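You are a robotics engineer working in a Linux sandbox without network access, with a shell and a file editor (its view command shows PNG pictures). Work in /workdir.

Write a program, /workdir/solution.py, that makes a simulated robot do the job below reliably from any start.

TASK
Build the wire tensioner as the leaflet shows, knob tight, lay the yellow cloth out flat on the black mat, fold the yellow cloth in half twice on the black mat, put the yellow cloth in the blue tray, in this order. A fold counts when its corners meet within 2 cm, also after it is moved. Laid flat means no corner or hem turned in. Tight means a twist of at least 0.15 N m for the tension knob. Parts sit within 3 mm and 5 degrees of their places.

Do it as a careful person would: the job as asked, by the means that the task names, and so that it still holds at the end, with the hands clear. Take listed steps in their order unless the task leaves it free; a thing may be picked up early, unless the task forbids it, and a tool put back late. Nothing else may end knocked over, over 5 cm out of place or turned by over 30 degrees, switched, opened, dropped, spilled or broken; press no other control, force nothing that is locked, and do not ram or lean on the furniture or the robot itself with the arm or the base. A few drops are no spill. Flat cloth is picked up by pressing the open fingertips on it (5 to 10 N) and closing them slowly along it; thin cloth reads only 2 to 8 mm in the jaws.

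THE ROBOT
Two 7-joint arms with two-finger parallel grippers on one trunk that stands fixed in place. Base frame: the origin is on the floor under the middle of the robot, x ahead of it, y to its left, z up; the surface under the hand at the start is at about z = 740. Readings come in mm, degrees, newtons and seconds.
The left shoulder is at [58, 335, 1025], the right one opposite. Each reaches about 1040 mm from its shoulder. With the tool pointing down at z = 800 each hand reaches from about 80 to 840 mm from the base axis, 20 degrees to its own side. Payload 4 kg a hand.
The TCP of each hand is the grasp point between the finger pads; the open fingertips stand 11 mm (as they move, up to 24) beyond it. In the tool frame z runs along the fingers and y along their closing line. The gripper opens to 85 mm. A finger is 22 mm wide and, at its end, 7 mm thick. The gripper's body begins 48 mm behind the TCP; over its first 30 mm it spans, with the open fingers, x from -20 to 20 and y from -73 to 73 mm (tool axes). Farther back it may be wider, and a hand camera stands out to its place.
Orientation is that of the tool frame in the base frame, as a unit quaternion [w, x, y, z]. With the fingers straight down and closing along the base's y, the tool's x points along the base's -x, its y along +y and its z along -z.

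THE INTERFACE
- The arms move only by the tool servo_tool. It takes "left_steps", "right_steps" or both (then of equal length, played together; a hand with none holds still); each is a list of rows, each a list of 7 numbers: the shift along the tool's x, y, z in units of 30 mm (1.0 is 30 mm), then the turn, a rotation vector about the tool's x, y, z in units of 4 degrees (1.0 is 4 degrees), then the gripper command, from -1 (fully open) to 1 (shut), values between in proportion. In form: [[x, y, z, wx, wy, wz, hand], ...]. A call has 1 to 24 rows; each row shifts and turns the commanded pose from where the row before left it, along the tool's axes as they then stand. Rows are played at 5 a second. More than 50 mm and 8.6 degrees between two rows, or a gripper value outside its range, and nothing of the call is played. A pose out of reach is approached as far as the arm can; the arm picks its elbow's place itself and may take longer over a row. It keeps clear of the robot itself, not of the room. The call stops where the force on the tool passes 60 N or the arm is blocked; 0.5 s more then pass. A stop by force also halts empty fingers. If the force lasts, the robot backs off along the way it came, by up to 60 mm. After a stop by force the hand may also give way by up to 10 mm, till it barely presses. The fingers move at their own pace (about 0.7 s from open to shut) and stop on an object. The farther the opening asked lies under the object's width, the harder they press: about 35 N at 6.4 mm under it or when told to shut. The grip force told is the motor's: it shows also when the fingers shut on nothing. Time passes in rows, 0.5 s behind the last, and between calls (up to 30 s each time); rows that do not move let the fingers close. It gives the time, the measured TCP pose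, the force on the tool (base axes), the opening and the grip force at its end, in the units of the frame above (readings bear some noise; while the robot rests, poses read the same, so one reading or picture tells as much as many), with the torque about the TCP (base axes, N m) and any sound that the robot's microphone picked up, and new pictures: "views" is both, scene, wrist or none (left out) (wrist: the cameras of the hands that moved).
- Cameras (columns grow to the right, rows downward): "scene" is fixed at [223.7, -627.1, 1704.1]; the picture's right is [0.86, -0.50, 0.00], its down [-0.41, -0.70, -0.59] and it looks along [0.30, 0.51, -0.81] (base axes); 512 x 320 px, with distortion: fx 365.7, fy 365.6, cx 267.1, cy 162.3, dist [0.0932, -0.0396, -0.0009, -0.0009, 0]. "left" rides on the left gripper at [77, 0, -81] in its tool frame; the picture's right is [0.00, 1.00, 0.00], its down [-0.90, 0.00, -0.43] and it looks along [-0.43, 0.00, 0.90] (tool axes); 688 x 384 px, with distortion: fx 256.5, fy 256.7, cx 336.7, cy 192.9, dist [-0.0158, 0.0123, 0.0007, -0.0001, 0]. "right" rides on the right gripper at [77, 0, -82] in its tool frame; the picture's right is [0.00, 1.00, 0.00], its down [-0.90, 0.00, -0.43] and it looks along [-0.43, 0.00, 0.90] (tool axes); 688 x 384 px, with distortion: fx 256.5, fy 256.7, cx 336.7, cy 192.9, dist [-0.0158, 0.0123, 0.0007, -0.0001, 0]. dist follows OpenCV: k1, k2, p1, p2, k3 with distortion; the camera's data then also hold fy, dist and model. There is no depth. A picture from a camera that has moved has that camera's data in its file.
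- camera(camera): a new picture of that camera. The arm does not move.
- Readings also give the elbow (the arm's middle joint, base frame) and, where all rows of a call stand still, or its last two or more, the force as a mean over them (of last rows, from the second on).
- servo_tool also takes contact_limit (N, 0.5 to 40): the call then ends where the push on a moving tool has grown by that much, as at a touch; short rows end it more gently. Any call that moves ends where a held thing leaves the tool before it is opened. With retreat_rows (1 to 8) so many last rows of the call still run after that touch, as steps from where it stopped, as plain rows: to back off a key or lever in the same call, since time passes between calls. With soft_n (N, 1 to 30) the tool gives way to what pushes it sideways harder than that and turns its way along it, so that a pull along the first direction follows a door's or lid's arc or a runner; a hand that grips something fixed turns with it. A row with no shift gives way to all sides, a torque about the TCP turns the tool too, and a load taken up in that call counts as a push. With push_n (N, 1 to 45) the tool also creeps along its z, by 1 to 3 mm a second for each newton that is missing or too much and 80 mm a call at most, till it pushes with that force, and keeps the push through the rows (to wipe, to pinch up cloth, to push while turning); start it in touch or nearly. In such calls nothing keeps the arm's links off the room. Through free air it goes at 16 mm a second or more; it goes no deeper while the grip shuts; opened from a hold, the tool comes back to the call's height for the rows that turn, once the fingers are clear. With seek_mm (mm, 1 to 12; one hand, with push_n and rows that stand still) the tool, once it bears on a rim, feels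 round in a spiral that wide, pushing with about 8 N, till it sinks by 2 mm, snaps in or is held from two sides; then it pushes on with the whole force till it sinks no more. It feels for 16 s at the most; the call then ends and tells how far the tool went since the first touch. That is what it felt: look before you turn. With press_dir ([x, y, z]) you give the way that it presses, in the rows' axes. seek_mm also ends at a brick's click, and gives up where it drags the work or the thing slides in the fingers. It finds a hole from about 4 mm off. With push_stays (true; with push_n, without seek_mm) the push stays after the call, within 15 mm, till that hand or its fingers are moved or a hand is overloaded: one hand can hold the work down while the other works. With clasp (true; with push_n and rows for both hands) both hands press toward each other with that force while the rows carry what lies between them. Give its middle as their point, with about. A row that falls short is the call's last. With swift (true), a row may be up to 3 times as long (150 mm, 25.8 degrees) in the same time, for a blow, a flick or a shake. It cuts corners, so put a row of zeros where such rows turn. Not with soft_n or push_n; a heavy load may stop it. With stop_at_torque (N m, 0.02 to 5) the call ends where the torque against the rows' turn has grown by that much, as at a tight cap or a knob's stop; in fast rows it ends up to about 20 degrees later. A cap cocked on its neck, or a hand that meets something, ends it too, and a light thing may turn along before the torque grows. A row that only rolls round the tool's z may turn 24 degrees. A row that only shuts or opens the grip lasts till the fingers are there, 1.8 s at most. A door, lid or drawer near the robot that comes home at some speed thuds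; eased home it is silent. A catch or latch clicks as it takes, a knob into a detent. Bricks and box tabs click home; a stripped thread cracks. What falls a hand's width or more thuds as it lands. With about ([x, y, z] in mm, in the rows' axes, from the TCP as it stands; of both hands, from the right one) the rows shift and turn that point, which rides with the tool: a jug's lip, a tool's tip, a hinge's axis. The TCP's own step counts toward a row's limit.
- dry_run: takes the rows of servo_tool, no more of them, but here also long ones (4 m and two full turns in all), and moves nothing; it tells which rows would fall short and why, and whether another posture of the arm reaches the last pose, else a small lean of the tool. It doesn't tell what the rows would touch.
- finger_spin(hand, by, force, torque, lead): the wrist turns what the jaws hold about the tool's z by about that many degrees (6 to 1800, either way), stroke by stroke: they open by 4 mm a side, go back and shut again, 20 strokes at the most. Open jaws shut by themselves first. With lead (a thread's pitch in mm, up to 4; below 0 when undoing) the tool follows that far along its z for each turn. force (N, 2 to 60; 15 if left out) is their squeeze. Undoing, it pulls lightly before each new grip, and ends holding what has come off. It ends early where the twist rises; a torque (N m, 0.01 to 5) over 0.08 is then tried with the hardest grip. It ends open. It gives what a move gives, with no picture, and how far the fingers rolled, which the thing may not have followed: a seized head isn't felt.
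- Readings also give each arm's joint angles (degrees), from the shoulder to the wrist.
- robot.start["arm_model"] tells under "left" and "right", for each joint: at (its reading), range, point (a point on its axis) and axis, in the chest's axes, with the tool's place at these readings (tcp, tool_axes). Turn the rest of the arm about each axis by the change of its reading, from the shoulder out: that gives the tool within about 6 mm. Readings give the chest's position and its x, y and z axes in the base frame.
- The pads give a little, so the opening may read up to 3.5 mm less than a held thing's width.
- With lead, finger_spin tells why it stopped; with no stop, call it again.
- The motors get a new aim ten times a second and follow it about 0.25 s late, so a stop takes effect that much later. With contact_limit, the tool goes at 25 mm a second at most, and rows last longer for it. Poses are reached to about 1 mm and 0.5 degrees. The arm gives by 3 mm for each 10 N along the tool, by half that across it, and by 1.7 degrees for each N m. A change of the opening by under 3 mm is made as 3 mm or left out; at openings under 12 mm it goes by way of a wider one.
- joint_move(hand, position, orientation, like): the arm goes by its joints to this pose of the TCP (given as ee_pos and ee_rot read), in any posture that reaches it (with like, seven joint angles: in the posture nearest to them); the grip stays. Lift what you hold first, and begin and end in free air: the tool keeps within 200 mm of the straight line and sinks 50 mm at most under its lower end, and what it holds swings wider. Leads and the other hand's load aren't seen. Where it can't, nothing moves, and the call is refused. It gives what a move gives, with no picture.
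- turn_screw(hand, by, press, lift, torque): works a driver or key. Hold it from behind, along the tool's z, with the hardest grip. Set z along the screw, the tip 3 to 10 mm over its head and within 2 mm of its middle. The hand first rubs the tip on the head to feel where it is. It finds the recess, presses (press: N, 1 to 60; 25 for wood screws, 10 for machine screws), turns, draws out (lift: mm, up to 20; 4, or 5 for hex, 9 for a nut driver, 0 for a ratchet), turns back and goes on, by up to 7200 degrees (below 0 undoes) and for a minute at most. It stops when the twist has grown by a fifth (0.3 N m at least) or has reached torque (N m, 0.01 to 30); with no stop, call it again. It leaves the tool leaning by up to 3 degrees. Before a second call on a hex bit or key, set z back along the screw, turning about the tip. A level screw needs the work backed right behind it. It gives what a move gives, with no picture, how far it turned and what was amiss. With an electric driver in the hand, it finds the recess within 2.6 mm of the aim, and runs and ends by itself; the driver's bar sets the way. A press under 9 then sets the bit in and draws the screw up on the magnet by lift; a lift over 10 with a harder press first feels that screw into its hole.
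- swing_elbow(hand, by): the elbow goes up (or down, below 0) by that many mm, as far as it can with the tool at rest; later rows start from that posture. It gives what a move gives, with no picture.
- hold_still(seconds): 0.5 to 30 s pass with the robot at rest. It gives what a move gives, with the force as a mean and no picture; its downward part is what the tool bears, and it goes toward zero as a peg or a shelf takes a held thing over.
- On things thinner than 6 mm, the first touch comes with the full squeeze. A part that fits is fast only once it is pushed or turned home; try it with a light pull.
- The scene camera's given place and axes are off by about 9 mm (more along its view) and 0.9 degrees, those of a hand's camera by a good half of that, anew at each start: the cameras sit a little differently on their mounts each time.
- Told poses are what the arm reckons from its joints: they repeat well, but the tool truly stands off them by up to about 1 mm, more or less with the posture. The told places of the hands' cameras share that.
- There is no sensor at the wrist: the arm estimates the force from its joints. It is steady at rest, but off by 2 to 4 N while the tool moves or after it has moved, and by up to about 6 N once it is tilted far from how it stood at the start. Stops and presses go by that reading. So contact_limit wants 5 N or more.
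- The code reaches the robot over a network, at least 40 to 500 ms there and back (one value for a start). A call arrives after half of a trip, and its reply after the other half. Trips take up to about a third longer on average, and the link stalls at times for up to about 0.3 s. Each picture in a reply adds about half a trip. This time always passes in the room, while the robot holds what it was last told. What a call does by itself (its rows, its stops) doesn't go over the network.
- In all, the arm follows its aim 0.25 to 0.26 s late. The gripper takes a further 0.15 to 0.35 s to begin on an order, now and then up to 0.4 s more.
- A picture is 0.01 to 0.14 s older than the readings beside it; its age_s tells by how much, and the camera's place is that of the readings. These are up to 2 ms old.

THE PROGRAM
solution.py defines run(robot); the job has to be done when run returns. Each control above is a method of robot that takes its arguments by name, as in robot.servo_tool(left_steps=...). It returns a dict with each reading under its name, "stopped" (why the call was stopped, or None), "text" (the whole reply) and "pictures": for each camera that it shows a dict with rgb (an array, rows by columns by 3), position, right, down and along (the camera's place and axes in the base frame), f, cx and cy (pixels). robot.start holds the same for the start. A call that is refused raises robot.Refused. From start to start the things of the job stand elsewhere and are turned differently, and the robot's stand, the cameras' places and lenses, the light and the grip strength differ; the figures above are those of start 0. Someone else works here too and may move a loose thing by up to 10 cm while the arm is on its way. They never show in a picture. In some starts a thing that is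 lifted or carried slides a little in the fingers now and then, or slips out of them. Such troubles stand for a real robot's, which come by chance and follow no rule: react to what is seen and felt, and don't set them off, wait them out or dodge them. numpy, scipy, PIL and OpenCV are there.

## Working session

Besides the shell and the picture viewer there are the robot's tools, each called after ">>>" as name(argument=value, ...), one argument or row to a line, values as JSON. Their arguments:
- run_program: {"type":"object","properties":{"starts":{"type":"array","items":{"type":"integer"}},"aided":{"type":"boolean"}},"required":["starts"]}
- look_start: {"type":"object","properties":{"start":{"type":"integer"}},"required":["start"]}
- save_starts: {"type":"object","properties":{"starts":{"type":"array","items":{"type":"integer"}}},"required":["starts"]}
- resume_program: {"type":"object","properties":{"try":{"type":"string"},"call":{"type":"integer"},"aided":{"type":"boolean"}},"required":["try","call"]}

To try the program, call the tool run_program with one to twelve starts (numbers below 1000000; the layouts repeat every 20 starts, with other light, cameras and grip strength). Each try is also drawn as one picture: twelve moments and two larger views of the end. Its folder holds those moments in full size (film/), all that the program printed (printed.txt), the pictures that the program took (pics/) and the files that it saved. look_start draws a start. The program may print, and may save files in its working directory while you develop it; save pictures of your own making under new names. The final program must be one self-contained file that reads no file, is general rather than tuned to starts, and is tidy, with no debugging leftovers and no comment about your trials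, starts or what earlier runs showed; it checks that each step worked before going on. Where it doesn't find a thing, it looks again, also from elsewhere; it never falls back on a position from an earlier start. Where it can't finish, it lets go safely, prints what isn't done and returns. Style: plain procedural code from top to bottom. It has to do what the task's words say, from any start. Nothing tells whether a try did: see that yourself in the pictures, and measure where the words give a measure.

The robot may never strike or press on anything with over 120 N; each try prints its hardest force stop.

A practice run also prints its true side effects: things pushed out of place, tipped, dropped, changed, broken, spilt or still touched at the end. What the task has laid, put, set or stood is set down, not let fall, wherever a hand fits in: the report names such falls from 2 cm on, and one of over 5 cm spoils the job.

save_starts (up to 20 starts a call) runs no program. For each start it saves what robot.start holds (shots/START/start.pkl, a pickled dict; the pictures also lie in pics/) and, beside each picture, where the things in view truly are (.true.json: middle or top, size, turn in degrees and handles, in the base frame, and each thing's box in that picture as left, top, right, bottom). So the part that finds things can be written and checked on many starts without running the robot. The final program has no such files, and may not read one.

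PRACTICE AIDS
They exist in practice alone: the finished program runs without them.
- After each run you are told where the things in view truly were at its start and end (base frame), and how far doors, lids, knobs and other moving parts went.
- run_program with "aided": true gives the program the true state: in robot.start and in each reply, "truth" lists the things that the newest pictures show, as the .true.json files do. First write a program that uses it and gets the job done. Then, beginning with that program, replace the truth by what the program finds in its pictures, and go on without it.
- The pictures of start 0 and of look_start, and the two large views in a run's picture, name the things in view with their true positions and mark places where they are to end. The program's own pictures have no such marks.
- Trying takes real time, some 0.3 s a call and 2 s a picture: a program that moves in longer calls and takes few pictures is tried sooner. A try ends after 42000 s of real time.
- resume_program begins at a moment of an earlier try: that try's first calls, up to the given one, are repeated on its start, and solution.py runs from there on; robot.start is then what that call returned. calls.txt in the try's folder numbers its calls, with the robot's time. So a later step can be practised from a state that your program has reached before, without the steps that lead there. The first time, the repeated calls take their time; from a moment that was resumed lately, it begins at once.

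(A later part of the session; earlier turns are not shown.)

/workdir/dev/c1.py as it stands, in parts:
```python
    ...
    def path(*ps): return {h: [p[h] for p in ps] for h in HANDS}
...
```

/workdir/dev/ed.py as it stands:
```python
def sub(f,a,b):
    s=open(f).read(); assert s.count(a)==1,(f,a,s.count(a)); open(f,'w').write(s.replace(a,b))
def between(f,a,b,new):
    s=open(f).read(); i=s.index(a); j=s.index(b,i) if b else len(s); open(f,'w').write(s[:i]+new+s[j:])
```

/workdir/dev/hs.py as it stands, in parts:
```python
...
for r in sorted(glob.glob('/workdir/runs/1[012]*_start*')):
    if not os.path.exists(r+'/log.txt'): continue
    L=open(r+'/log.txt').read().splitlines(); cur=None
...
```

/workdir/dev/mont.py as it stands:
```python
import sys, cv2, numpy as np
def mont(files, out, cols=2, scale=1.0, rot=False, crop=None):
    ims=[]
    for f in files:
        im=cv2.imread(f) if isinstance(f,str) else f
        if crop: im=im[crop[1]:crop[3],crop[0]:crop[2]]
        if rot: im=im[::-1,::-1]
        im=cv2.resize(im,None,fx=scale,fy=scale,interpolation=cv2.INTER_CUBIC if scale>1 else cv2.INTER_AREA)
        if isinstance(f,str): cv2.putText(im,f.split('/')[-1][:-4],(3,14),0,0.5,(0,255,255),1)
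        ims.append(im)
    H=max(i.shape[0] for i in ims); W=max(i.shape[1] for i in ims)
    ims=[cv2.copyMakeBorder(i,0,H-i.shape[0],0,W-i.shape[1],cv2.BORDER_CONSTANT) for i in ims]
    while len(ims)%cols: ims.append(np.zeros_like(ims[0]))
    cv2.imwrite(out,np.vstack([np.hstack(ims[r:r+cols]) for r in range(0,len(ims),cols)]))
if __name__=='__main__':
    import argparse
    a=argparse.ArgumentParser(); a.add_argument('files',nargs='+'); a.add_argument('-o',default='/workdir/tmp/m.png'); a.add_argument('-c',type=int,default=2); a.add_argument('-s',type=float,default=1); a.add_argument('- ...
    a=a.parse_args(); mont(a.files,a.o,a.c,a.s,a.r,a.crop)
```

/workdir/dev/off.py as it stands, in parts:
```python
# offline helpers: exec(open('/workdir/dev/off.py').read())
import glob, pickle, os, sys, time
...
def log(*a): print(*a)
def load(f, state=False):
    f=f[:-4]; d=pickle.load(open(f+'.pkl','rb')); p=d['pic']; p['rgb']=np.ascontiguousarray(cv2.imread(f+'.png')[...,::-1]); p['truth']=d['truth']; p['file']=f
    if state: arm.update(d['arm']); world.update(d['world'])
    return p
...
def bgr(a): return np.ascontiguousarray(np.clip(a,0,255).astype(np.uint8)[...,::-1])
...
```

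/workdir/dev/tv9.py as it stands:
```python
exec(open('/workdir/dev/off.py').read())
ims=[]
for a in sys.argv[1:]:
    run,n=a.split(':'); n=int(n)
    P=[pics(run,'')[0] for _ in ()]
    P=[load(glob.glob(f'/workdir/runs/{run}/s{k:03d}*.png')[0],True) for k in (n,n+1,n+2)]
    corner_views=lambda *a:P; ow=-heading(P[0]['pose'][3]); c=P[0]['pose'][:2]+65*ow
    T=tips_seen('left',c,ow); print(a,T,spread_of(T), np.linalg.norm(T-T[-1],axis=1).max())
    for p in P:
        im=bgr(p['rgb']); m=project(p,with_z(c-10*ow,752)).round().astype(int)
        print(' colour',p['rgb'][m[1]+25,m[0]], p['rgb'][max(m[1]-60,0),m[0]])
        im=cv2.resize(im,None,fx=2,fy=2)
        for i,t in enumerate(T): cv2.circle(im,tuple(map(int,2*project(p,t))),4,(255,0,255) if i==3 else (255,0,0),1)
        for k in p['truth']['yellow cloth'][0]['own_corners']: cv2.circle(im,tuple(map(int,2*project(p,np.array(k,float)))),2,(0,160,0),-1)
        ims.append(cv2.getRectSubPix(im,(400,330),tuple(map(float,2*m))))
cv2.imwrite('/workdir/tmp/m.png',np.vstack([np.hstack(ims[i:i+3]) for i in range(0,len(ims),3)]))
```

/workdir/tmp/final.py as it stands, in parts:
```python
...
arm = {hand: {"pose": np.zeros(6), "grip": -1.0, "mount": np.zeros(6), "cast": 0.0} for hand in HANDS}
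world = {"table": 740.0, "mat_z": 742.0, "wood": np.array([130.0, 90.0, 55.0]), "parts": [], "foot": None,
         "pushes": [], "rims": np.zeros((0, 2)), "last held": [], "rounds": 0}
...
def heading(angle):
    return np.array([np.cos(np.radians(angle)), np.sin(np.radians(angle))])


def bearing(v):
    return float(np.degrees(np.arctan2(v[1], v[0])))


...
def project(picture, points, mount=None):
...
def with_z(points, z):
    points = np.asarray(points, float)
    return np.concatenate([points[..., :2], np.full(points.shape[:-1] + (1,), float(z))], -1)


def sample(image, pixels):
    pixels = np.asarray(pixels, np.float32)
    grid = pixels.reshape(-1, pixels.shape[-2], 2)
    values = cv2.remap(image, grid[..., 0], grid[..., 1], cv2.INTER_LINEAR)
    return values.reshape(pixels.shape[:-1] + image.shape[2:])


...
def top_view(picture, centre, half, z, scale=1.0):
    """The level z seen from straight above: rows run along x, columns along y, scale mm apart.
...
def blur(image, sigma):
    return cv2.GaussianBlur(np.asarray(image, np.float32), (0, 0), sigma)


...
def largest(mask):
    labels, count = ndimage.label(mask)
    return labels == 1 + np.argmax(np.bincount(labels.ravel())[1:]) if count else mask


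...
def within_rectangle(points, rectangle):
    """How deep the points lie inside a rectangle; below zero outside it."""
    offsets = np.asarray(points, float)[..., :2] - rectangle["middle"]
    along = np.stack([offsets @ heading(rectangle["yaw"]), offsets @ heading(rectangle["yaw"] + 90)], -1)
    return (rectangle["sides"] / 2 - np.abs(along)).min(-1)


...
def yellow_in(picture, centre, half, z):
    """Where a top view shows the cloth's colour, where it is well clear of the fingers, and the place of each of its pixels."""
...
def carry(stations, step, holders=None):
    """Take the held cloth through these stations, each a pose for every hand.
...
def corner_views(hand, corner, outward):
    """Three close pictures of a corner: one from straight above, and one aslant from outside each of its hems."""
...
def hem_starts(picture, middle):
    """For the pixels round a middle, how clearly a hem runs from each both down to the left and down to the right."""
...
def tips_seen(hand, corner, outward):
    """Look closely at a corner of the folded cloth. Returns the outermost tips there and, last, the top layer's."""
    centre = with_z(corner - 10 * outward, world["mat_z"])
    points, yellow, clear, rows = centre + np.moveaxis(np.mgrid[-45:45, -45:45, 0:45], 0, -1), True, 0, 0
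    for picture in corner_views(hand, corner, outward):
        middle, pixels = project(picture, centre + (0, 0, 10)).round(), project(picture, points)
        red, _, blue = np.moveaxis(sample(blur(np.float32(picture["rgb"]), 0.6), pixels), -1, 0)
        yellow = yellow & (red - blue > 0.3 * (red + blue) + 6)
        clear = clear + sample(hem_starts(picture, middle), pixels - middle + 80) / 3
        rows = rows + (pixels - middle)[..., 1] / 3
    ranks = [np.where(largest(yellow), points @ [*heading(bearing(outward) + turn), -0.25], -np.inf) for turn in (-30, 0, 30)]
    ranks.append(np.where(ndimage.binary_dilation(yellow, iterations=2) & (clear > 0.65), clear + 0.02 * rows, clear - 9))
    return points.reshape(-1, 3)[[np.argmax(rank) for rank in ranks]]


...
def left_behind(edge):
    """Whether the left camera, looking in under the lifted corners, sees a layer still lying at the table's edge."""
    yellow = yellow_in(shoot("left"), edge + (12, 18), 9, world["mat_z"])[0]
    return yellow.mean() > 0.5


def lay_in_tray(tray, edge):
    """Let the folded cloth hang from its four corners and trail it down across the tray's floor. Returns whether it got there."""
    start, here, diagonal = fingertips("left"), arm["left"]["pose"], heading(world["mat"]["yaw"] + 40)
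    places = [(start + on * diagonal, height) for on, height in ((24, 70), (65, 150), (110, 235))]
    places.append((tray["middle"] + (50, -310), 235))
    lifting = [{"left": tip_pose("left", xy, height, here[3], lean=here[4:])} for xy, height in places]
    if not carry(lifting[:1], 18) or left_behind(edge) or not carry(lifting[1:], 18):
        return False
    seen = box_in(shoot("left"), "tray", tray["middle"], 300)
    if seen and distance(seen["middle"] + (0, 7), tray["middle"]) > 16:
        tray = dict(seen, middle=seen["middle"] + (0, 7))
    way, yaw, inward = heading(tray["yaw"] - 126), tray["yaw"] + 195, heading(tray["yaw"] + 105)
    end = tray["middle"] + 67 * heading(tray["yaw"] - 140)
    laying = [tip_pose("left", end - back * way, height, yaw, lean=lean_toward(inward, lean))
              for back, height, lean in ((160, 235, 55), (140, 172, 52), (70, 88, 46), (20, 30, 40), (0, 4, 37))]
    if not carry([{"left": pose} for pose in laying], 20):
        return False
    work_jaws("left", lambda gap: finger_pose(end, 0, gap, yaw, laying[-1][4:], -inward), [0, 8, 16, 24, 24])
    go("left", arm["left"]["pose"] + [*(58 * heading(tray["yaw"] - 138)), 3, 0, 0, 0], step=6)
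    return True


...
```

View /workdir/tmp/m.png

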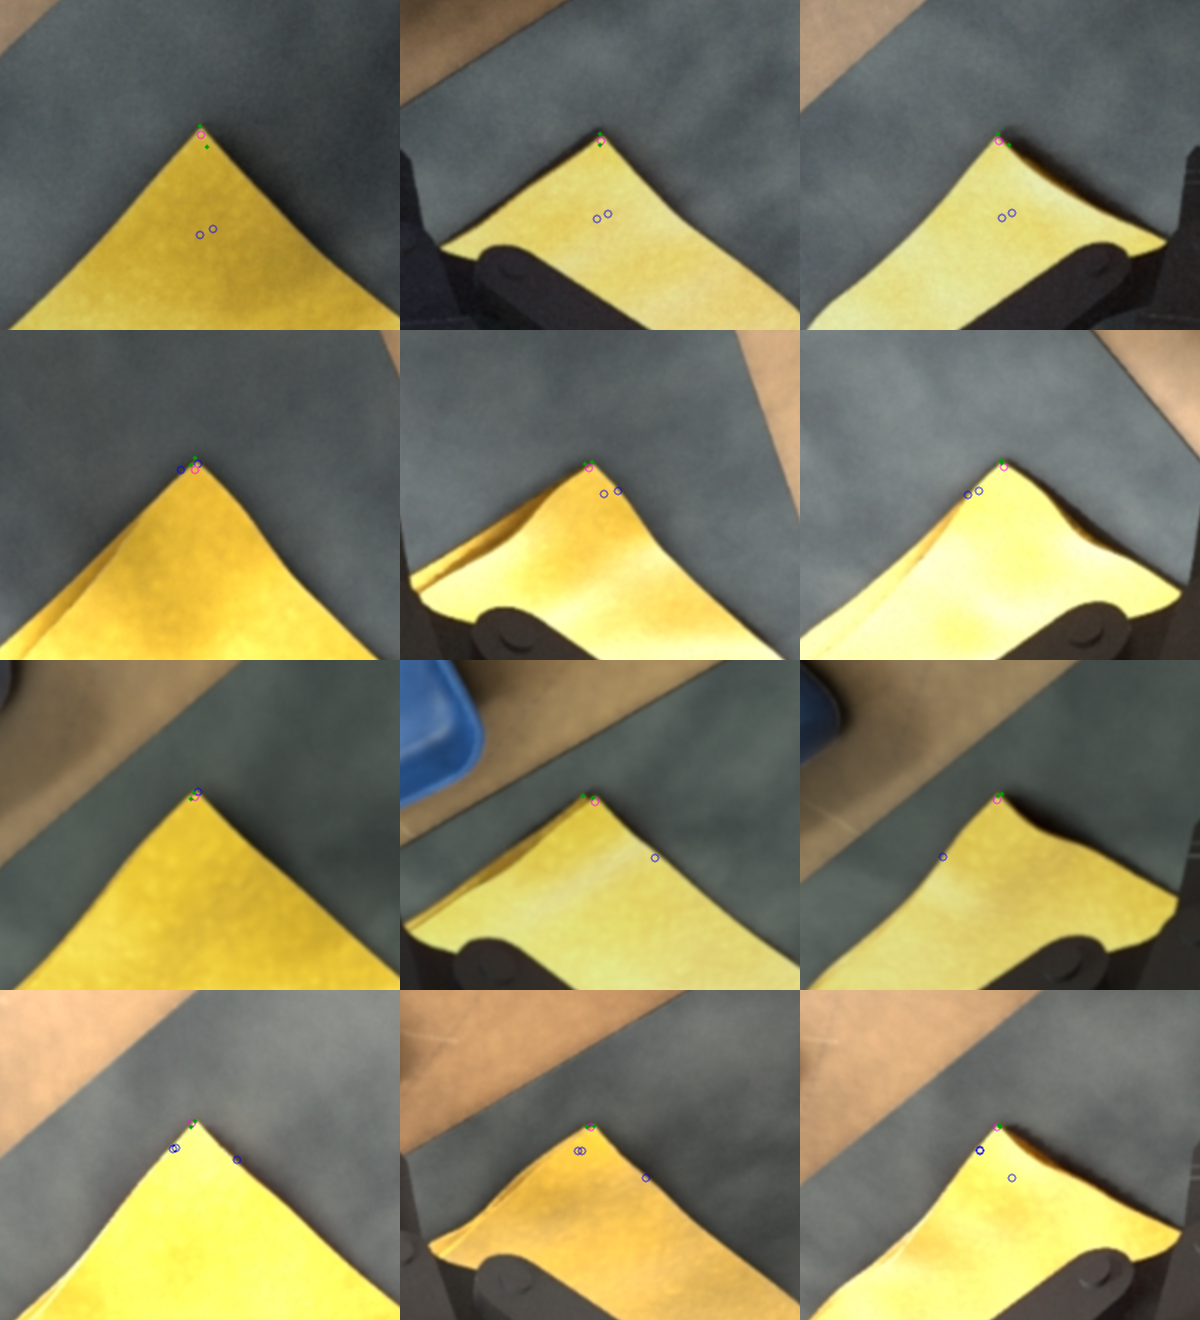

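```bash
cd /workdir/dev; grep -n -A16 'def yellow_in' p*.py | cut -d- -f3- ; grep -n -A6 'def paler' p*.py | cut -d- -f3-; grep -n -A6 'def warmth_of' p*.py | cut -d- -f3-; ls /workdir/runs/*/s*corner_views.png | cut -d/ -f4 | cut -d_ -f1 | sort -n | uniq -c | tr '\n' ';'
```

```text
p5_cloth.py:8:def yellow_in(picture, centre, half, z):
    """Where a top view shows the cloth's colour, where it is well clear of the fingers, and the place of each of its pixels."""
    rgb, valid, origin = top_view(picture, centre, half, z)
    places = origin + np.moveaxis(np.indices(valid.shape), 0, -1)
    red, green, blue = np.moveaxis(blur(rgb, 0.7) + 4, -1, 0)
    wood = world["wood"] + 4
    yellower = green - blue * wood[1] / wood[2]
    yellow = (yellower > 0.08 * green) & (ndimage.maximum_filter(yellower, 5) > 0.2 * green) & (green - blue > 15)
    redder = red - blue * np.exp(arm[picture["hand"]]["cast"] + 0.02)
    warm = (redder > 0.25 * red) & (redder > 15) & (within_rectangle(places, world["mat"]) > 5)
    past_blur = redder > 0.35 * ndimage.maximum_filter(redder, 5)
    return (yellow | warm) & past_blur & (red > np.minimum(green, 250)), valid, places


def cloth_in(pictures, centre, half, height=1.0):
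    """The outline of the cloth, each spot taken from the nearest camera that sees it; None if there is hardly any."""
    yellow, nearest = False, np.inf
p2_survey.py:54:def paler(tone, ground, factor):
    """Whether a tone is so many times as bright as the ground's, or nearly as bright as the camera can show."""
    return tone + 4 > min(factor * (ground + 4), 0.25 * ground + 194)


def find_mat(pictures):
    """The big dark rectangle on the wooden top, or None."""
p2_survey.py:42:def warmth_of(rgb):
    """How much redder than blue these colours are, as a logarithm."""
    return np.log((rgb[..., 0] + 4) / (rgb[..., 2] + 4))


def cast_of(picture):
    """The camera's colour cast: the warmth with which it shows the grey mat, told by the warmer wood that lies round it."""
     93 104;     90 105;    270 110;    291 121;    234 122;    258 124;    177 137;
```

```bash
cd /workdir/runs/137_start1029; grep -n 'MET' log.txt | cut -c1-200; n=$(grep -n 'MET' log.txt | head -1 | cut -d: -f1); sed -n "$n,+32p" log.txt | cut -c1-260
```

```text
216:[1004|1894|s176] MET 13 seen 9.5 with bottom 10.6 covered [ 0.8 10.5] bottom err [-1. -3.]
345:[1580|3450|s256] MET 16 seen 17.2 with bottom 17.2 covered [2.6 6.7] bottom err [-2.  2.]
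[1004|1894|s176] MET 13 seen 9.5 with bottom 10.6 covered [ 0.8 10.5] bottom err [-1. -3.]
[1012|1902|s177] tray {'middle': array([368.2, 315.2]), 'sides': array([241.6, 221.9]), 'yaw': -3.2704925537109375}
[1016|1906|s178] edge [210.5 -36. ] [-8. -8. -8. -8. 24. 45. 48. 47. 47. 48. 48. 48. 32. -2.]
[1028|1948|s179] slid [182, -35, 736] [[-1, -4, 3], [-1, 8, 2], [0, -1, 6]] tip [[55, 52, -5], [56, 43, -1]] max 12 open 0.27 top 766.0 gap [50.4, 0.0]
[1031|1957|s180] over [183, -34, 730] [[-2, -3, 6], [-1, 9, 3], [0, 1, 8]] tip [[49, 50, -164], [50, 41, -159]] max 13 open 0.27 top 766.0 gap [85.2, 0.0]
[1031|1957|s180] corner [-33.8   4.2]
[1040|1966|s181] down [183, -34, 730] [[-2, -3, 6], [-1, 9, 3], [0, 1, 8]] tip [[16, 15, 8], [17, 7, 13]] max 13 open 0.27 top 766.0 gap [70.4, 0.0]
[1043|1973|s182] under [183, -30, 731] [[3, -4, 4], [3, 9, 1], [4, 0, 6]] tip [[56, 6, 6], [57, -3, 11]] max 13 open 0.27 top 766.0 gap [70.4, 0.0]
[1046|1988|s183] up [189, -21, 779] [[0, -5, 2], [0, 8, 6], [0, 0, 7]] tip [[52, 1, 20], [52, -8, 21]] max 14 open 0.27 top 786.0 gap [70.4, 0.0]
[1048|2007|s184] shut [189, -25, 775] [[0, -5, 1], [2, 9, 2], [1, 1, 5]] tip [[29, 7, 28], [29, -1, 31]] max 14 open 0.26 top 780.0 gap [4.0, 0.0]
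[1050|2022|s185] behind0.88 [208, -10, 843] [[-1, -4, 2], [2, 10, 2], [1, 2, 5]] tip [[30, 7, 28], [29, -1, 31]] max 14 open 0.21 top 848.0 gap [4.0, 0.0]
[1065|2095|s187] VIEW [[642, 108, 759], [663, 102, 751], [664, 126, 747], [671, 125, 742]] 0.21 787.0 [85.2, 85.2]
[1065|2095|s187] flat? [173.5 221.  190.3 136.7] False 1.1 0.205 [np.float64(4.7), np.float64(0.7), np.float64(4.0), np.float64(1.1)]
[1065|2095|s187] choice 0.2 0 None False None
[1076|2134|s187] pinched [('left', 10.4, array([611., -27., 770., 122.,  -1.,  -0.]))]
[1096|2227|s189] VIEW [[509, -34, 748], [469, 6, 758], [444, 38, 755], [438, 65, 747]] 0.2 794.0 [85.2, 85.2]
[1096|2227|s189] flat? [183.8 247.1 166.9 176.4] False 15.8 0.184 [np.float64(1.5), np.float64(0.7), np.float64(1.4), np.float64(2.0), np.float64(1.9)]
[1096|2227|s189] choice 0.18 0 None False None
[1110|2259|s189] pinched [('left', 2.8, array([480.,  25., 772., 218.,  -0.,   0.]))]
[1125|2314|s191] VIEW [[335, -184, 756], [406, -32, 743], [642, 83, 759], [492, -81, 746]] 0.4 777.0 [85.2, 85.2]
[1125|2314|s191] flat? [227.8 -45.4 291.2 -70.9] False 21.6 0.362 [np.float64(3.8), np.float64(0.3), np.float64(3.4), np.float64(0.6)]
[1125|2314|s191] choice 0.36 0 0.14 True (False, 44, np.float64(1.0), 240, False)
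[1136|2336|s191] pinched [('left', 2.4, array([622.,  70., 766.,  40.,  -0.,  -0.])), ('right', 2.4, array([ 390., -196.,  768., -106.,    0.,   -0.]))]
[1140|2358|s191] taut 176 176 171 [(np.float64(1.1), 2.4), (np.float64(0.8), 2.0)]
[1140|2358|s191] span 433 240 240
[1153|2410|s193] VIEW [[533, -275, 743], [402, -104, 743], [567, 157, 747], [361, -14, 743]] 0.58 761.0 [85.2, 85.2]
[1153|2410|s193] flat? [240.4 -93.9  35.3  61.9] False 5.0 0.552 [np.float64(1.1), np.float64(3.1), np.float64(0.7), np.float64(2.0)]
[1153|2410|s193] choice 0.55 0 0.17 False (True, 54, np.float64(-1.0), 340.0, False)
[1165|2433|s193] pinched [('left', 3.2, array([556., 130., 766.,  69.,  -0.,  -0.])), ('right', 2.8, array([ 388.,   17.,  768., -219.,    0.,    0.]))]
[1171|2459|s193] taut 102 106 171 [(np.float64(-1.2), 3.2), (np.float64(3.0), 2.8)]
[1171|2459|s193] span 287 340.0 340.0
[1185|2507|s195] VIEW [[621, -130, 743], [539, -25, 744], [275, 118, 752], [308, -131, 743]] 0.7 769.0 [84.8, 85.2]
[1185|2507|s195] flat? [  7.7 128.    0.2  48.2] False 26.6 0.669 [np.float64(9.8), np.float64(2.8), np.float64(0.6), np.float64(3.0), np.float64(3.6)]
```

```bash
cd /workdir/dev; grep -h -o 'behind[0-9.]*' /workdir/runs/1[0-9][0-9]_start*/log.txt | sort | uniq -c | tr '\n' ';'; cat > lb.py <<'E'
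exec(open('/workdir/dev/off.py').read())
import re
ims=[]
for f in sorted(glob.glob('/workdir/runs/137_start*/s*left_behind.png'))+sorted(glob.glob('/workdir/runs/12[0-9]_start*/s*left_behind.png')):
    n=os.path.basename(f)[:4]; L=open(os.path.dirname(f)+'/log.txt').read(); m=re.search(n+r'\] behind([0-9.]+)',L)
    if not m or ('137_' not in f and float(m[1])<0.05): continue
    p=load(f,True); e=re.findall(r'edge \[ *([-0-9.]+) +([-0-9.]+)',L[:m.start()])
    if not e: continue
    edge=np.float64(e[-1]); y,v,pl=yellow_in(p,edge+(12,18),9,world['mat_z']); rgb=top_view(p,edge+(12,18),9,world['mat_z'])[0]
    print(f[14:34],m[1],y.mean().round(2),rgb.mean((0,1)).round(),world['wood'],round(arm['left']['cast'],2),round(arm['right']['cast'],2),within_rectangle(pl,world['mat']).mean().round())
    im=bgr(p['rgb']); cv2.polylines(im,[project(p,with_z(pl[[0,0,-1,-1],[0,-1,-1,0]],742)).round().astype(np.int32)],True,(255,0,255)); cv2.putText(im,f[14:34],(150,20),0,.6,(0,0,255),2); ims.append(im[:,140:540])
ims+=[ims[0]*0]*(-len(ims)%4)
cv2.imwrite('/workdir/tmp/m.png',np.vstack([np.hstack(ims[i:i+4]) for i in range(0,len(ims),4)]))
E
python3 lb.py
```

```text
     68 behind0.00;      3 behind0.01;      2 behind0.04;      1 behind0.06;      1 behind0.07;      1 behind0.09;      3 behind0.10;      1 behind0.13;      2 behind0.14;      1 behind0.15;      1 behind0.16;      1 behind0.20;      2 behind0.31;      1 behind0.88;137_start1013/s164_l 0.00 0.0 [117. 100.  82.] [123.14 105.19  78.28] -0.16 -0.2 -14.0
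137_start1024/s165_l 0.04 0.04 [157. 125.  97.] [224.03 179.69 131.5 ] -0.04 -0.04 -13.0
137_start1029/s185_l 0.88 0.88 [104.  84.  40.] [148.72 122.69  91.7 ] -0.1 -0.18 -12.0
137_start1040/s125_l 0.09 0.09 [147. 109.  69.] [187.13 146.44  97.69] 0.18 0.04 -14.0
137_start1048/s122_l 0.07 0.07 [125. 112.  90.] [163.2  135.25  97.47] -0.22 -0.08 -12.0
137_start1056/s117_l 0.00 0.0 [78. 65. 49.] [117.97  94.16  66.78] -0.08 -0.1 -12.0
137_start1073/s211_l 0.00 0.0 [110.  81.  55.] [157.36 121.01  80.69] 0.16 0.02 -14.0
137_start197/s110_l_ 0.31 0.31 [75. 55. 34.] [142.84 107.65  73.79] 0.04 -0.02 -13.0Traceback (most recent call last):
  File "/workdir/dev/lb.py", line 9, in <module>
    edge=np.float64(e[-1]); y,v,pl=yellow_in(p,edge+(12,18),9,world['mat_z']); rgb=top_view(p,edge+(12,18),9,world['mat_z'])[0]
                                   ~~~~~~~~~^^^^^^^^^^^^^^^^^^^^^^^^^^^^^^^^^
  File "/workdir/dev/p5_cloth.py", line 16, in yellow_in
    redder = red - blue * np.exp(arm[picture["hand"]]["cast"] + 0.02)
                                 ~~~~~~~~~~~~~~~~~~~~^^^^^^^^
KeyError: 'cast'
```

View /workdir/tmp/m.png

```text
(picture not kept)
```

```bash
cd /workdir/dev; sed -i "s/    if not e: continue/    if not e: continue\n    for h in HANDS: arm[h].setdefault('cast',0)/" lb.py; python3 lb.py | tail -n +9
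```

```text
124_start146/s227_l_ 0.31 0.31 [120. 100.  67.] [170.53 142.03 103.52] 0 0 -9.0
124_start151/s139_l_ 0.10 0.1 [63. 49. 34.] [151.47 116.27  82.17] 0 0 -13.0
124_start153/s120_l_ 0.16 0.16 [113.  89.  64.] [128.98 100.37  72.42] 0 0 -13.0
124_start155/s117_l_ 0.13 0.13 [113.  87.  58.] [204.25 153.06 103.09] 0 0 -12.0
124_start155/s197_l_ 0.14 0.14 [108.  84.  56.] [204.25 153.06 103.09] 0 0 -12.0
124_start155/s259_l_ 0.20 0.2 [118.  90.  59.] [204.25 153.06 103.09] 0 0 -12.0
124_start156/s138_l_ 0.15 0.15 [120.  93.  65.] [149.97 118.19  87.27] 0 0 -12.0
124_start156/s321_l_ 0.06 0.06 [109.  85.  62.] [149.97 118.19  87.27] 0 0 -12.0
124_start158/s150_l_ 0.14 0.14 [117.  96.  69.] [167.15 126.97  86.16] 0 0 -14.0
124_start159/s120_l_ 0.10 0.1 [117.  86.  55.] [217.52 166.81 113.61] 0 0 -14.0
124_start159/s190_l_ 0.10 0.1 [118.  86.  55.] [217.52 166.81 113.61] 0 0 -15.0
```

View /workdir/tmp/m.png

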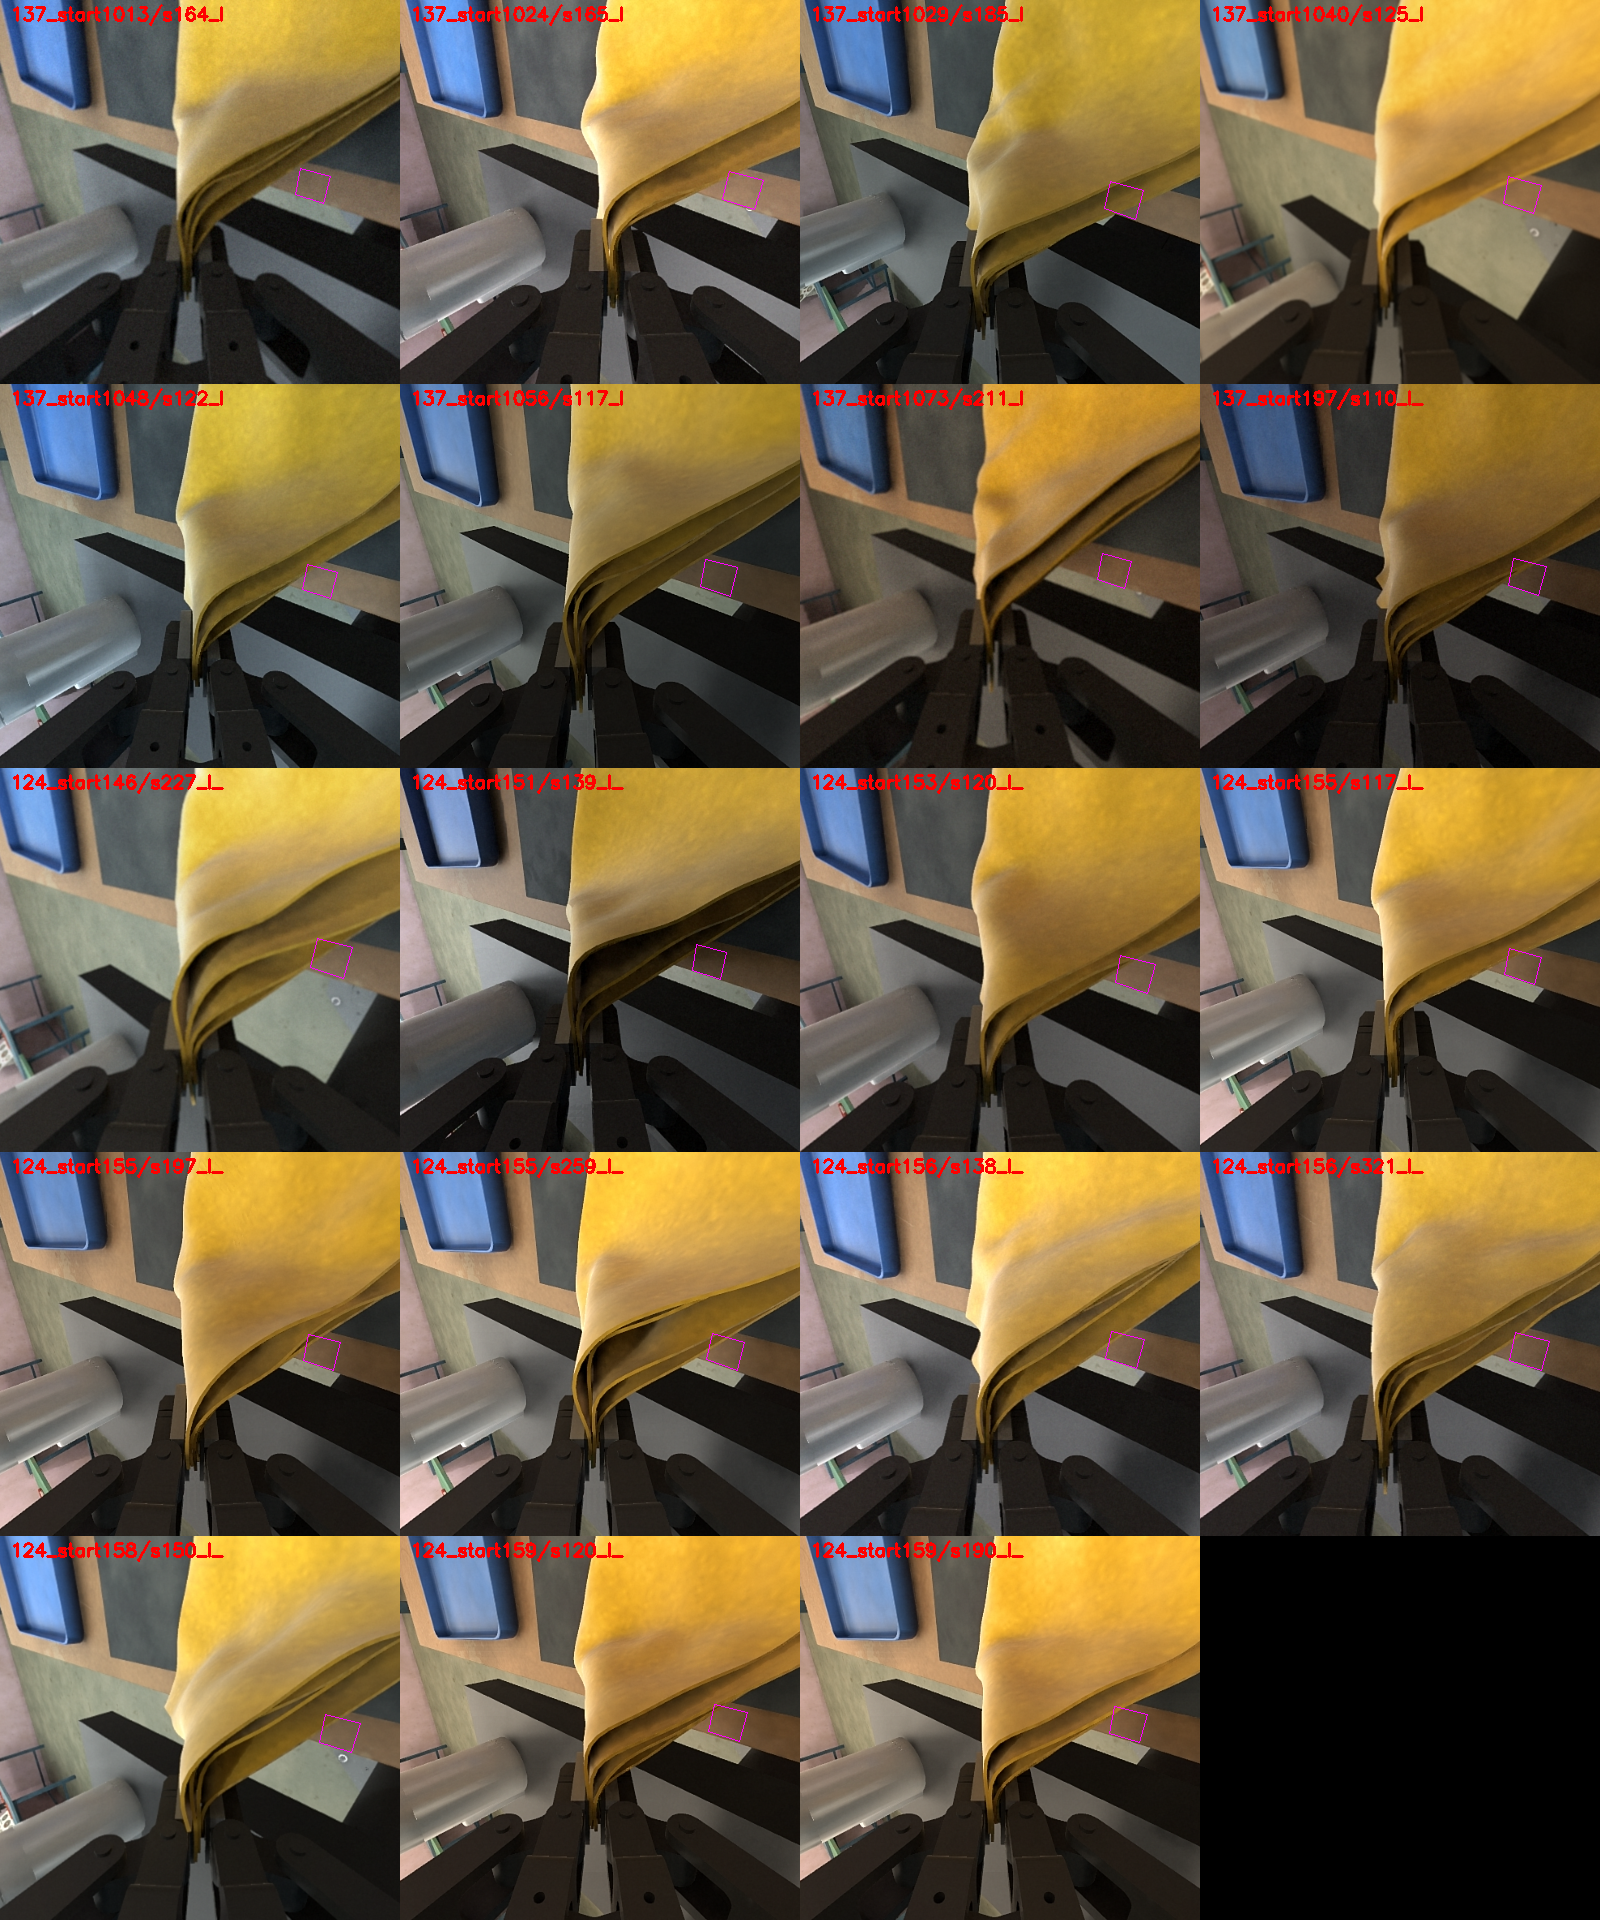

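```bash
cd /workdir/dev; python3 - <<'E'
from ed import *
f=[x for x in __import__('glob').glob('p7*.py')][0]
sub(f,"((24, 70), (65, 150), (110, 235))","((24, 70), (36, 94), (65, 150), (110, 235))")
sub(f,"if not carry(lifting[:1], 18) or left_behind(edge) or not carry(lifting[1:], 18):","if not carry(lifting[:2], 18) or left_behind(edge) or not carry(lifting[2:], 18):")
E
cat > ty.py <<'E'
exec(open('/workdir/dev/off.py').read())
cv2.setNumThreads(1)
def Y0(r,g,b): return r-b>0.3*(r+b)+6
def Y1(r,g,b): return Y0(r,g,b)|(g-b>1.5*np.abs(r-g)+30)
def Y2(r,g,b): return Y0(r,g,b)|(g-b>1.5*np.abs(r-g)+42)|(g>248)
YS=[Y0,Y1,Y2]
def tips(P,corner,outward):
    centre = with_z(corner - 10 * outward, world["mat_z"])
    points, yellow, clear, rows = centre + np.moveaxis(np.mgrid[-45:45, -45:45, 0:45], 0, -1), [True]*len(YS), 0, 0
    for picture in P:
        middle, pixels = project(picture, centre + (0, 0, 10)).round(), project(picture, points)
        c = np.moveaxis(sample(blur(np.float32(picture["rgb"]), 0.6), pixels), -1, 0)
        yellow = [y & Y(*c) for y,Y in zip(yellow,YS)]
        clear = clear + sample(hem_starts(picture, middle), pixels - middle + 80) / 3
        rows = rows + (pixels - middle)[..., 1] / 3
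    out=[]
    for y in yellow:
        L=largest(y)
        ranks = [np.where(L, points @ [*heading(bearing(outward) + turn), -0.25], -np.inf) for turn in (-30, 0, 30)]
        ranks.append(np.where(ndimage.binary_dilation(y, iterations=2) & (clear > 0.65), clear + 0.02 * rows, clear - 9))
        out.append(points.reshape(-1, 3)[[np.argmax(rank) for rank in ranks]])
    return out
R=[]
for d in sorted(sum([glob.glob(f'/workdir/runs/{r}_start*') for r in sys.argv[2:]],[])):
    V=sorted(glob.glob(d+'/s*corner_views.png'))
    for k in range(0,len(V)-2,3):
        P=[load(f,True) for f in V[k:k+3]]; ow=-heading(P[0]['pose'][3]); c=P[0]['pose'][:2]+65*ow
        if 'yellow cloth' not in P[0]['truth']: continue
        T=np.float64(P[0]['truth']['yellow cloth'][0]['own_corners']); T=T[np.linalg.norm(T[:,:2]-c,axis=1)<90]
        if len(T): R.append((V[k][14:],T,tips(P,c,ow)))
pickle.dump(R,open(sys.argv[1],'wb'))
E
export OMP_NUM_THREADS=1; time (python3 ty.py /workdir/tmp/ty_a.pkl 137 122 & python3 ty.py /workdir/tmp/ty_b.pkl 124 121; wait)
cat > ty2.py <<'E'
import pickle,numpy as np
R=sum([pickle.load(open(f'/workdir/tmp/ty_{x}.pkl','rb')) for x in 'ab'],[])
sp=lambda p:np.linalg.norm(p[:,None]-p,axis=-1).max()
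E=np.array([[np.linalg.norm(t[:,None]-T,axis=-1).min(1).max() for t in ts] for f,T,ts in R]); S=np.array([[sp(t) for t in ts] for f,T,ts in R]); TS=np.array([sp(T) for f,T,ts in R])
print(len(R),'median',np.median(E,0),'>6',(E>6).sum(0),'>10',(E>10).sum(0),'false rej',((S>17)&(TS[:,None]<15)).sum(0),'false acc',((S<17)&(TS[:,None]>20)).sum(0), 'bias',np.median(S-TS[:,None],0))
for (f,T,ts),e,s,t in zip(R,E,S,TS):
    if np.ptp(s)>4 and (s.max()>14): print(f[:22],len(T),round(t),s.round(),e.round())
E
python3 ty2.py
```

```text
320 median [2.98087196 2.82324292 2.8465476 ] >6 [40 15 17] >10 [31  4  8] false rej [21  2  3] false acc [6 5 6] bias [0.27108818 0.10529949 0.11561183]
122_start135/s112_r_co 2 9 [26. 19. 15.] [16. 12. 14.]
122_start135/s115_r_co 2 9 [26. 16. 18.] [15. 10. 12.]
122_start135/s118_r_co 2 10 [23. 17. 19.] [14. 13. 13.]
122_start139/s307_r_co 4 22 [16. 21. 16.] [17.  2. 17.]
122_start142/s196_r_co 2 2 [ 4.  4. 40.] [ 2.  2. 40.]
122_start142/s213_r_co 4 19 [28. 20. 20.] [27.  2.  2.]
137_start1072/s132_l_c 2 5 [32.  5.  6.] [33.  2.  3.]
137_start1072/s135_l_c 2 4 [31.  5.  7.] [32.  1.  2.]
137_start1072/s138_l_c 2 4 [32.  4.  5.] [33.  2.  2.]
137_start1074/s088_l_c 2 7 [28.  2.  4.] [26.  3.  3.]
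137_start1074/s091_l_c 2 7 [70.  3.  2.] [66.  2.  2.]
137_start1074/s094_l_c 2 6 [42.  3.  5.] [42.  3.  3.]
137_start1074/s136_r_c 2 3 [17.  4.  4.] [16.  2.  2.]
137_start1074/s139_r_c 2 3 [19.  3.  3.] [17.  2.  2.]
137_start1074/s142_r_c 2 3 [25.  3.  4.] [23.  3.  3.]
137_start1099/s177_l_c 2 3 [23.  5.  3.] [23.  3.  1.]
137_start1099/s180_l_c 2 3 [27.  4.  4.] [28.  2.  2.]
137_start1099/s183_l_c 2 3 [21.  5.  4.] [22.  2.  2.]
137_start203/s125_r_co 2 27 [48. 17. 17.] [44. 18. 18.]
121_start128/s259_r_co 2 7 [23.  5.  5.] [21.  3.  3.]
121_start128/s262_r_co 2 7 [16.  9.  9.] [16.  3.  3.]
121_start128/s265_r_co 2 7 [17.  8.  8.] [17.  3.  3.]
124_start151/s111_r_co 2 12 [18.  5.  5.] [13.  5.  5.]
124_start156/s287_r_co 2 3 [17.  7.  7.] [17.  7.  7.]
124_start156/s290_r_co 2 2 [15.  9. 15.] [14.  6. 14.]
124_start156/s293_r_co 2 3 [16. 10. 10.] [14.  8.  8.]
124_start159/s156_r_co 2 4 [42.  5.  5.] [43.  2.  2.]
124_start159/s159_r_co 2 4 [44.  6.  6.] [44.  2.  2.]
real	1m48.937s
user	3m0.576s
sys	0m4.515s
```

```bash
cd /workdir/dev; python3 - <<'E'
from ed import *
f=[x for x in __import__('glob').glob('p7*.py')][0]
sub(f,"""        red, _, blue = np.moveaxis(sample(blur(np.float32(picture["rgb"]), 0.6), pixels), -1, 0)
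        yellow = yellow & (red - blue > 0.3 * (red + blue) + 6)
""","""        red, green, blue = np.moveaxis(sample(blur(np.float32(picture["rgb"]), 0.6), pixels), -1, 0)
        deep, pale = red - blue > 0.3 * (red + blue) + 6, green - blue > 1.5 * np.abs(red - green) + 30
        yellow = yellow & (deep | pale)
""")
E
cat >> ty2.py <<'E'
print()
for (f,T,ts),e,s,t in zip(R,E,S,TS):
    if e[1]>7 or (s[1]<17 and t>20): print(f[:22],len(T),round(t),s.round(),e.round())
E
python3 ty2.py | sed -n '/^$/,$p'; python3 tv9.py 122_start135:112 137_start203:125 122_start142:196 124_start156:290 | grep -v '^ \['
```

```text
122_start135/s112_r_co 2 9 [26. 19. 15.] [16. 12. 14.]
122_start135/s115_r_co 2 9 [26. 16. 18.] [15. 10. 12.]
122_start135/s118_r_co 2 10 [23. 17. 19.] [14. 13. 13.]
122_start138/s307_r_co 4 30 [14. 14. 14.] [4. 4. 4.]
122_start138/s324_l_co 4 29 [13. 13. 13.] [4. 4. 4.]
137_start1040/s131_l_c 4 10 [10. 10. 10.] [8. 8. 8.]
137_start203/s125_r_co 2 27 [48. 17. 17.] [44. 18. 18.]
137_start203/s128_r_co 2 27 [18. 18. 18.] [18. 18. 18.]
121_start129/s187_r_co 4 40 [3. 3. 3.] [2. 2. 2.]
121_start130/s110_r_co 4 25 [9. 9. 9.] [4. 4. 4.]
124_start151/s108_l_co 2 15 [11. 10. 11.] [7. 7. 7.]
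124_start153/s198_l_co 4 13 [15. 15. 15.] [8. 8. 8.]
124_start156/s147_l_co 4 20 [17. 17. 17.] [7. 6. 6.]
124_start156/s293_r_co 2 3 [16. 10. 10.] [14.  8.  8.]
124_start159/s089_l_co 2 9 [11. 11. 11.] [8. 8. 8.]
122_start135:112 [[ 596.22 -131.03  763.8 ]
 colour [200 146  34] [59 57 52]
 colour [222 186  80] [84 82 74]
 colour [226 195  92] [100  97  87]
137_start203:125 [[ 609.36 -114.56  742.8 ]
 colour [199 155  41] [64 68 65]
 colour [237 191  76] [69 71 67]
 colour [254 225 109] [ 98 104  97]
122_start142:196 [[ 596.2  -113.56  741.9 ]
 colour [162 126  36] [53 58 58]
 colour [241 201  94] [76 83 84]
 colour [239 196  71] [84 91 91]
124_start156:290 [[ 593.41 -130.36  744.1 ]
 colour [219 174  51] [64 69 71]
 colour [248 209  87] [73 78 81]
 colour [240 215 110] [ 93 100 102]
```

View /workdir/tmp/m.png

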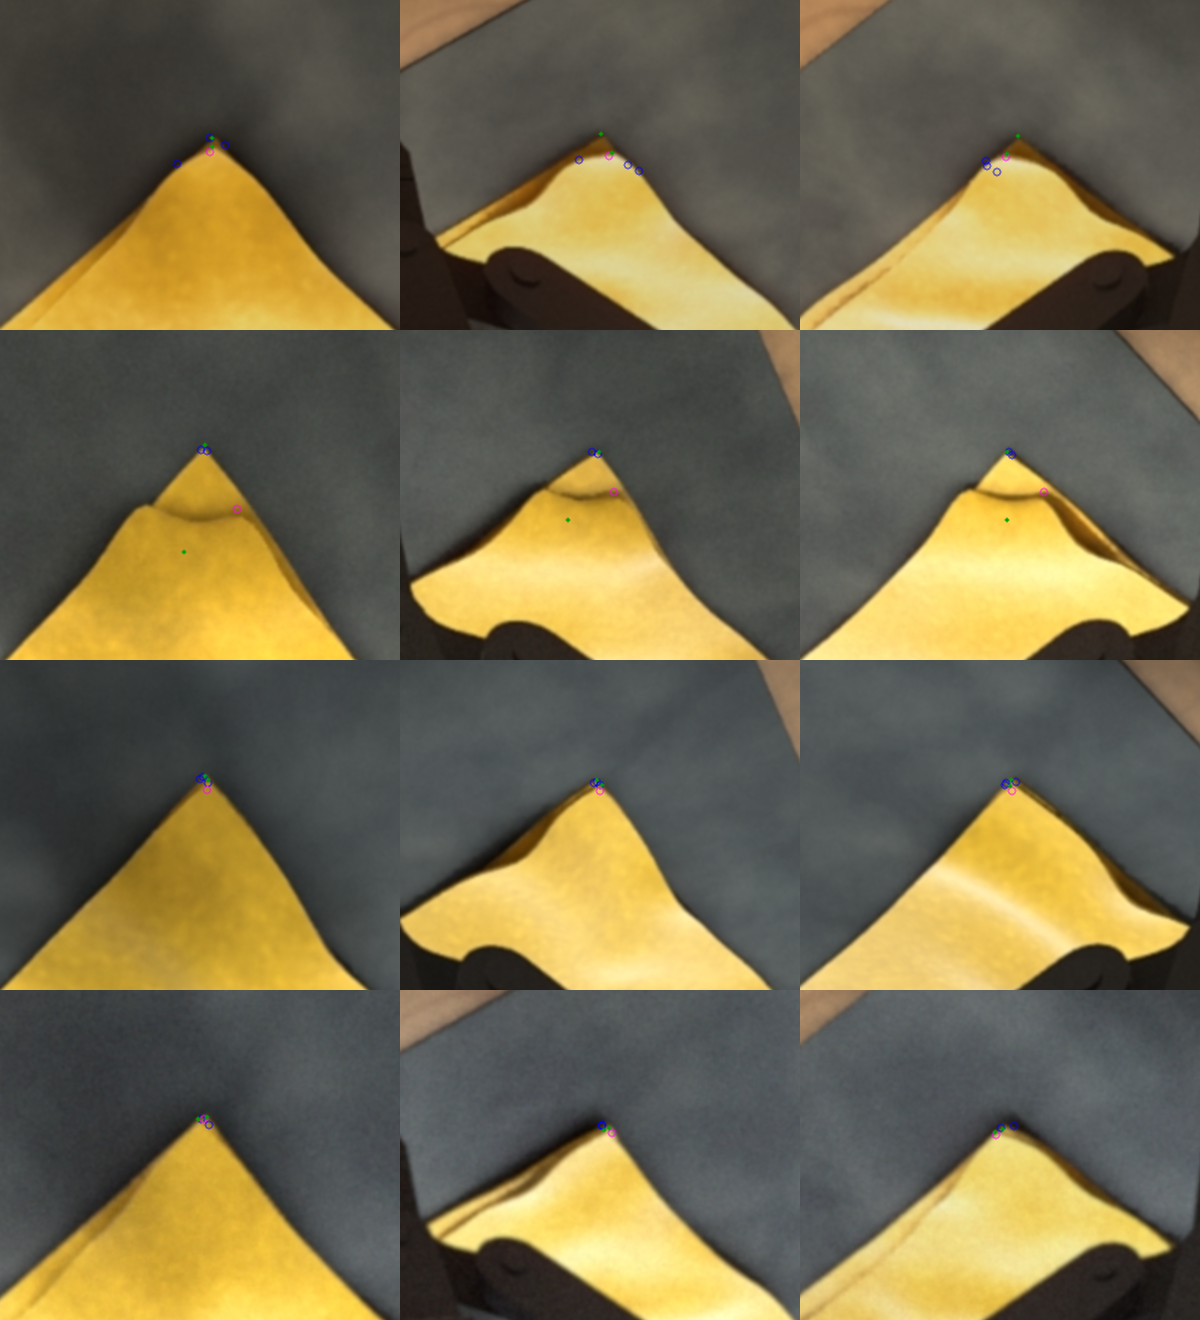

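```bash
cd /workdir/dev; sed -i 's/^def Y2.*/def Y2(r,g,b): return Y1(r,g,b)|((g>195)\&(g>0.87*r))\ndef Y3(r,g,b): return Y0(r,g,b)|(g-b>1.3*np.abs(r-g)+np.minimum(30,0.5*(225-g)))/; s/^YS=.*/YS=[Y3,Y1,Y2]/' ty.py; export OMP_NUM_THREADS=1; (python3 ty.py /workdir/tmp/ty_a.pkl 137 122 & python3 ty.py /workdir/tmp/ty_b.pkl 124 121; wait); python3 ty2.py | sed '/^$/,$d'
```

```text
320 median [2.78072987 2.82324292 2.81964056] >6 [12 15 14] >10 [2 4 5] false rej [0 2 2] false acc [4 5 4] bias [0.08577618 0.10529949 0.10529949]
122_start135/s112_r_co 2 9 [ 8. 19. 19.] [ 3. 12. 12.]
122_start135/s115_r_co 2 9 [ 8. 16.  8.] [ 2. 10.  2.]
122_start135/s118_r_co 2 10 [ 8. 17. 17.] [ 3. 13. 13.]
121_start125/s186_l_co 4 16 [ 4.  5. 46.] [ 3.  4. 46.]
```

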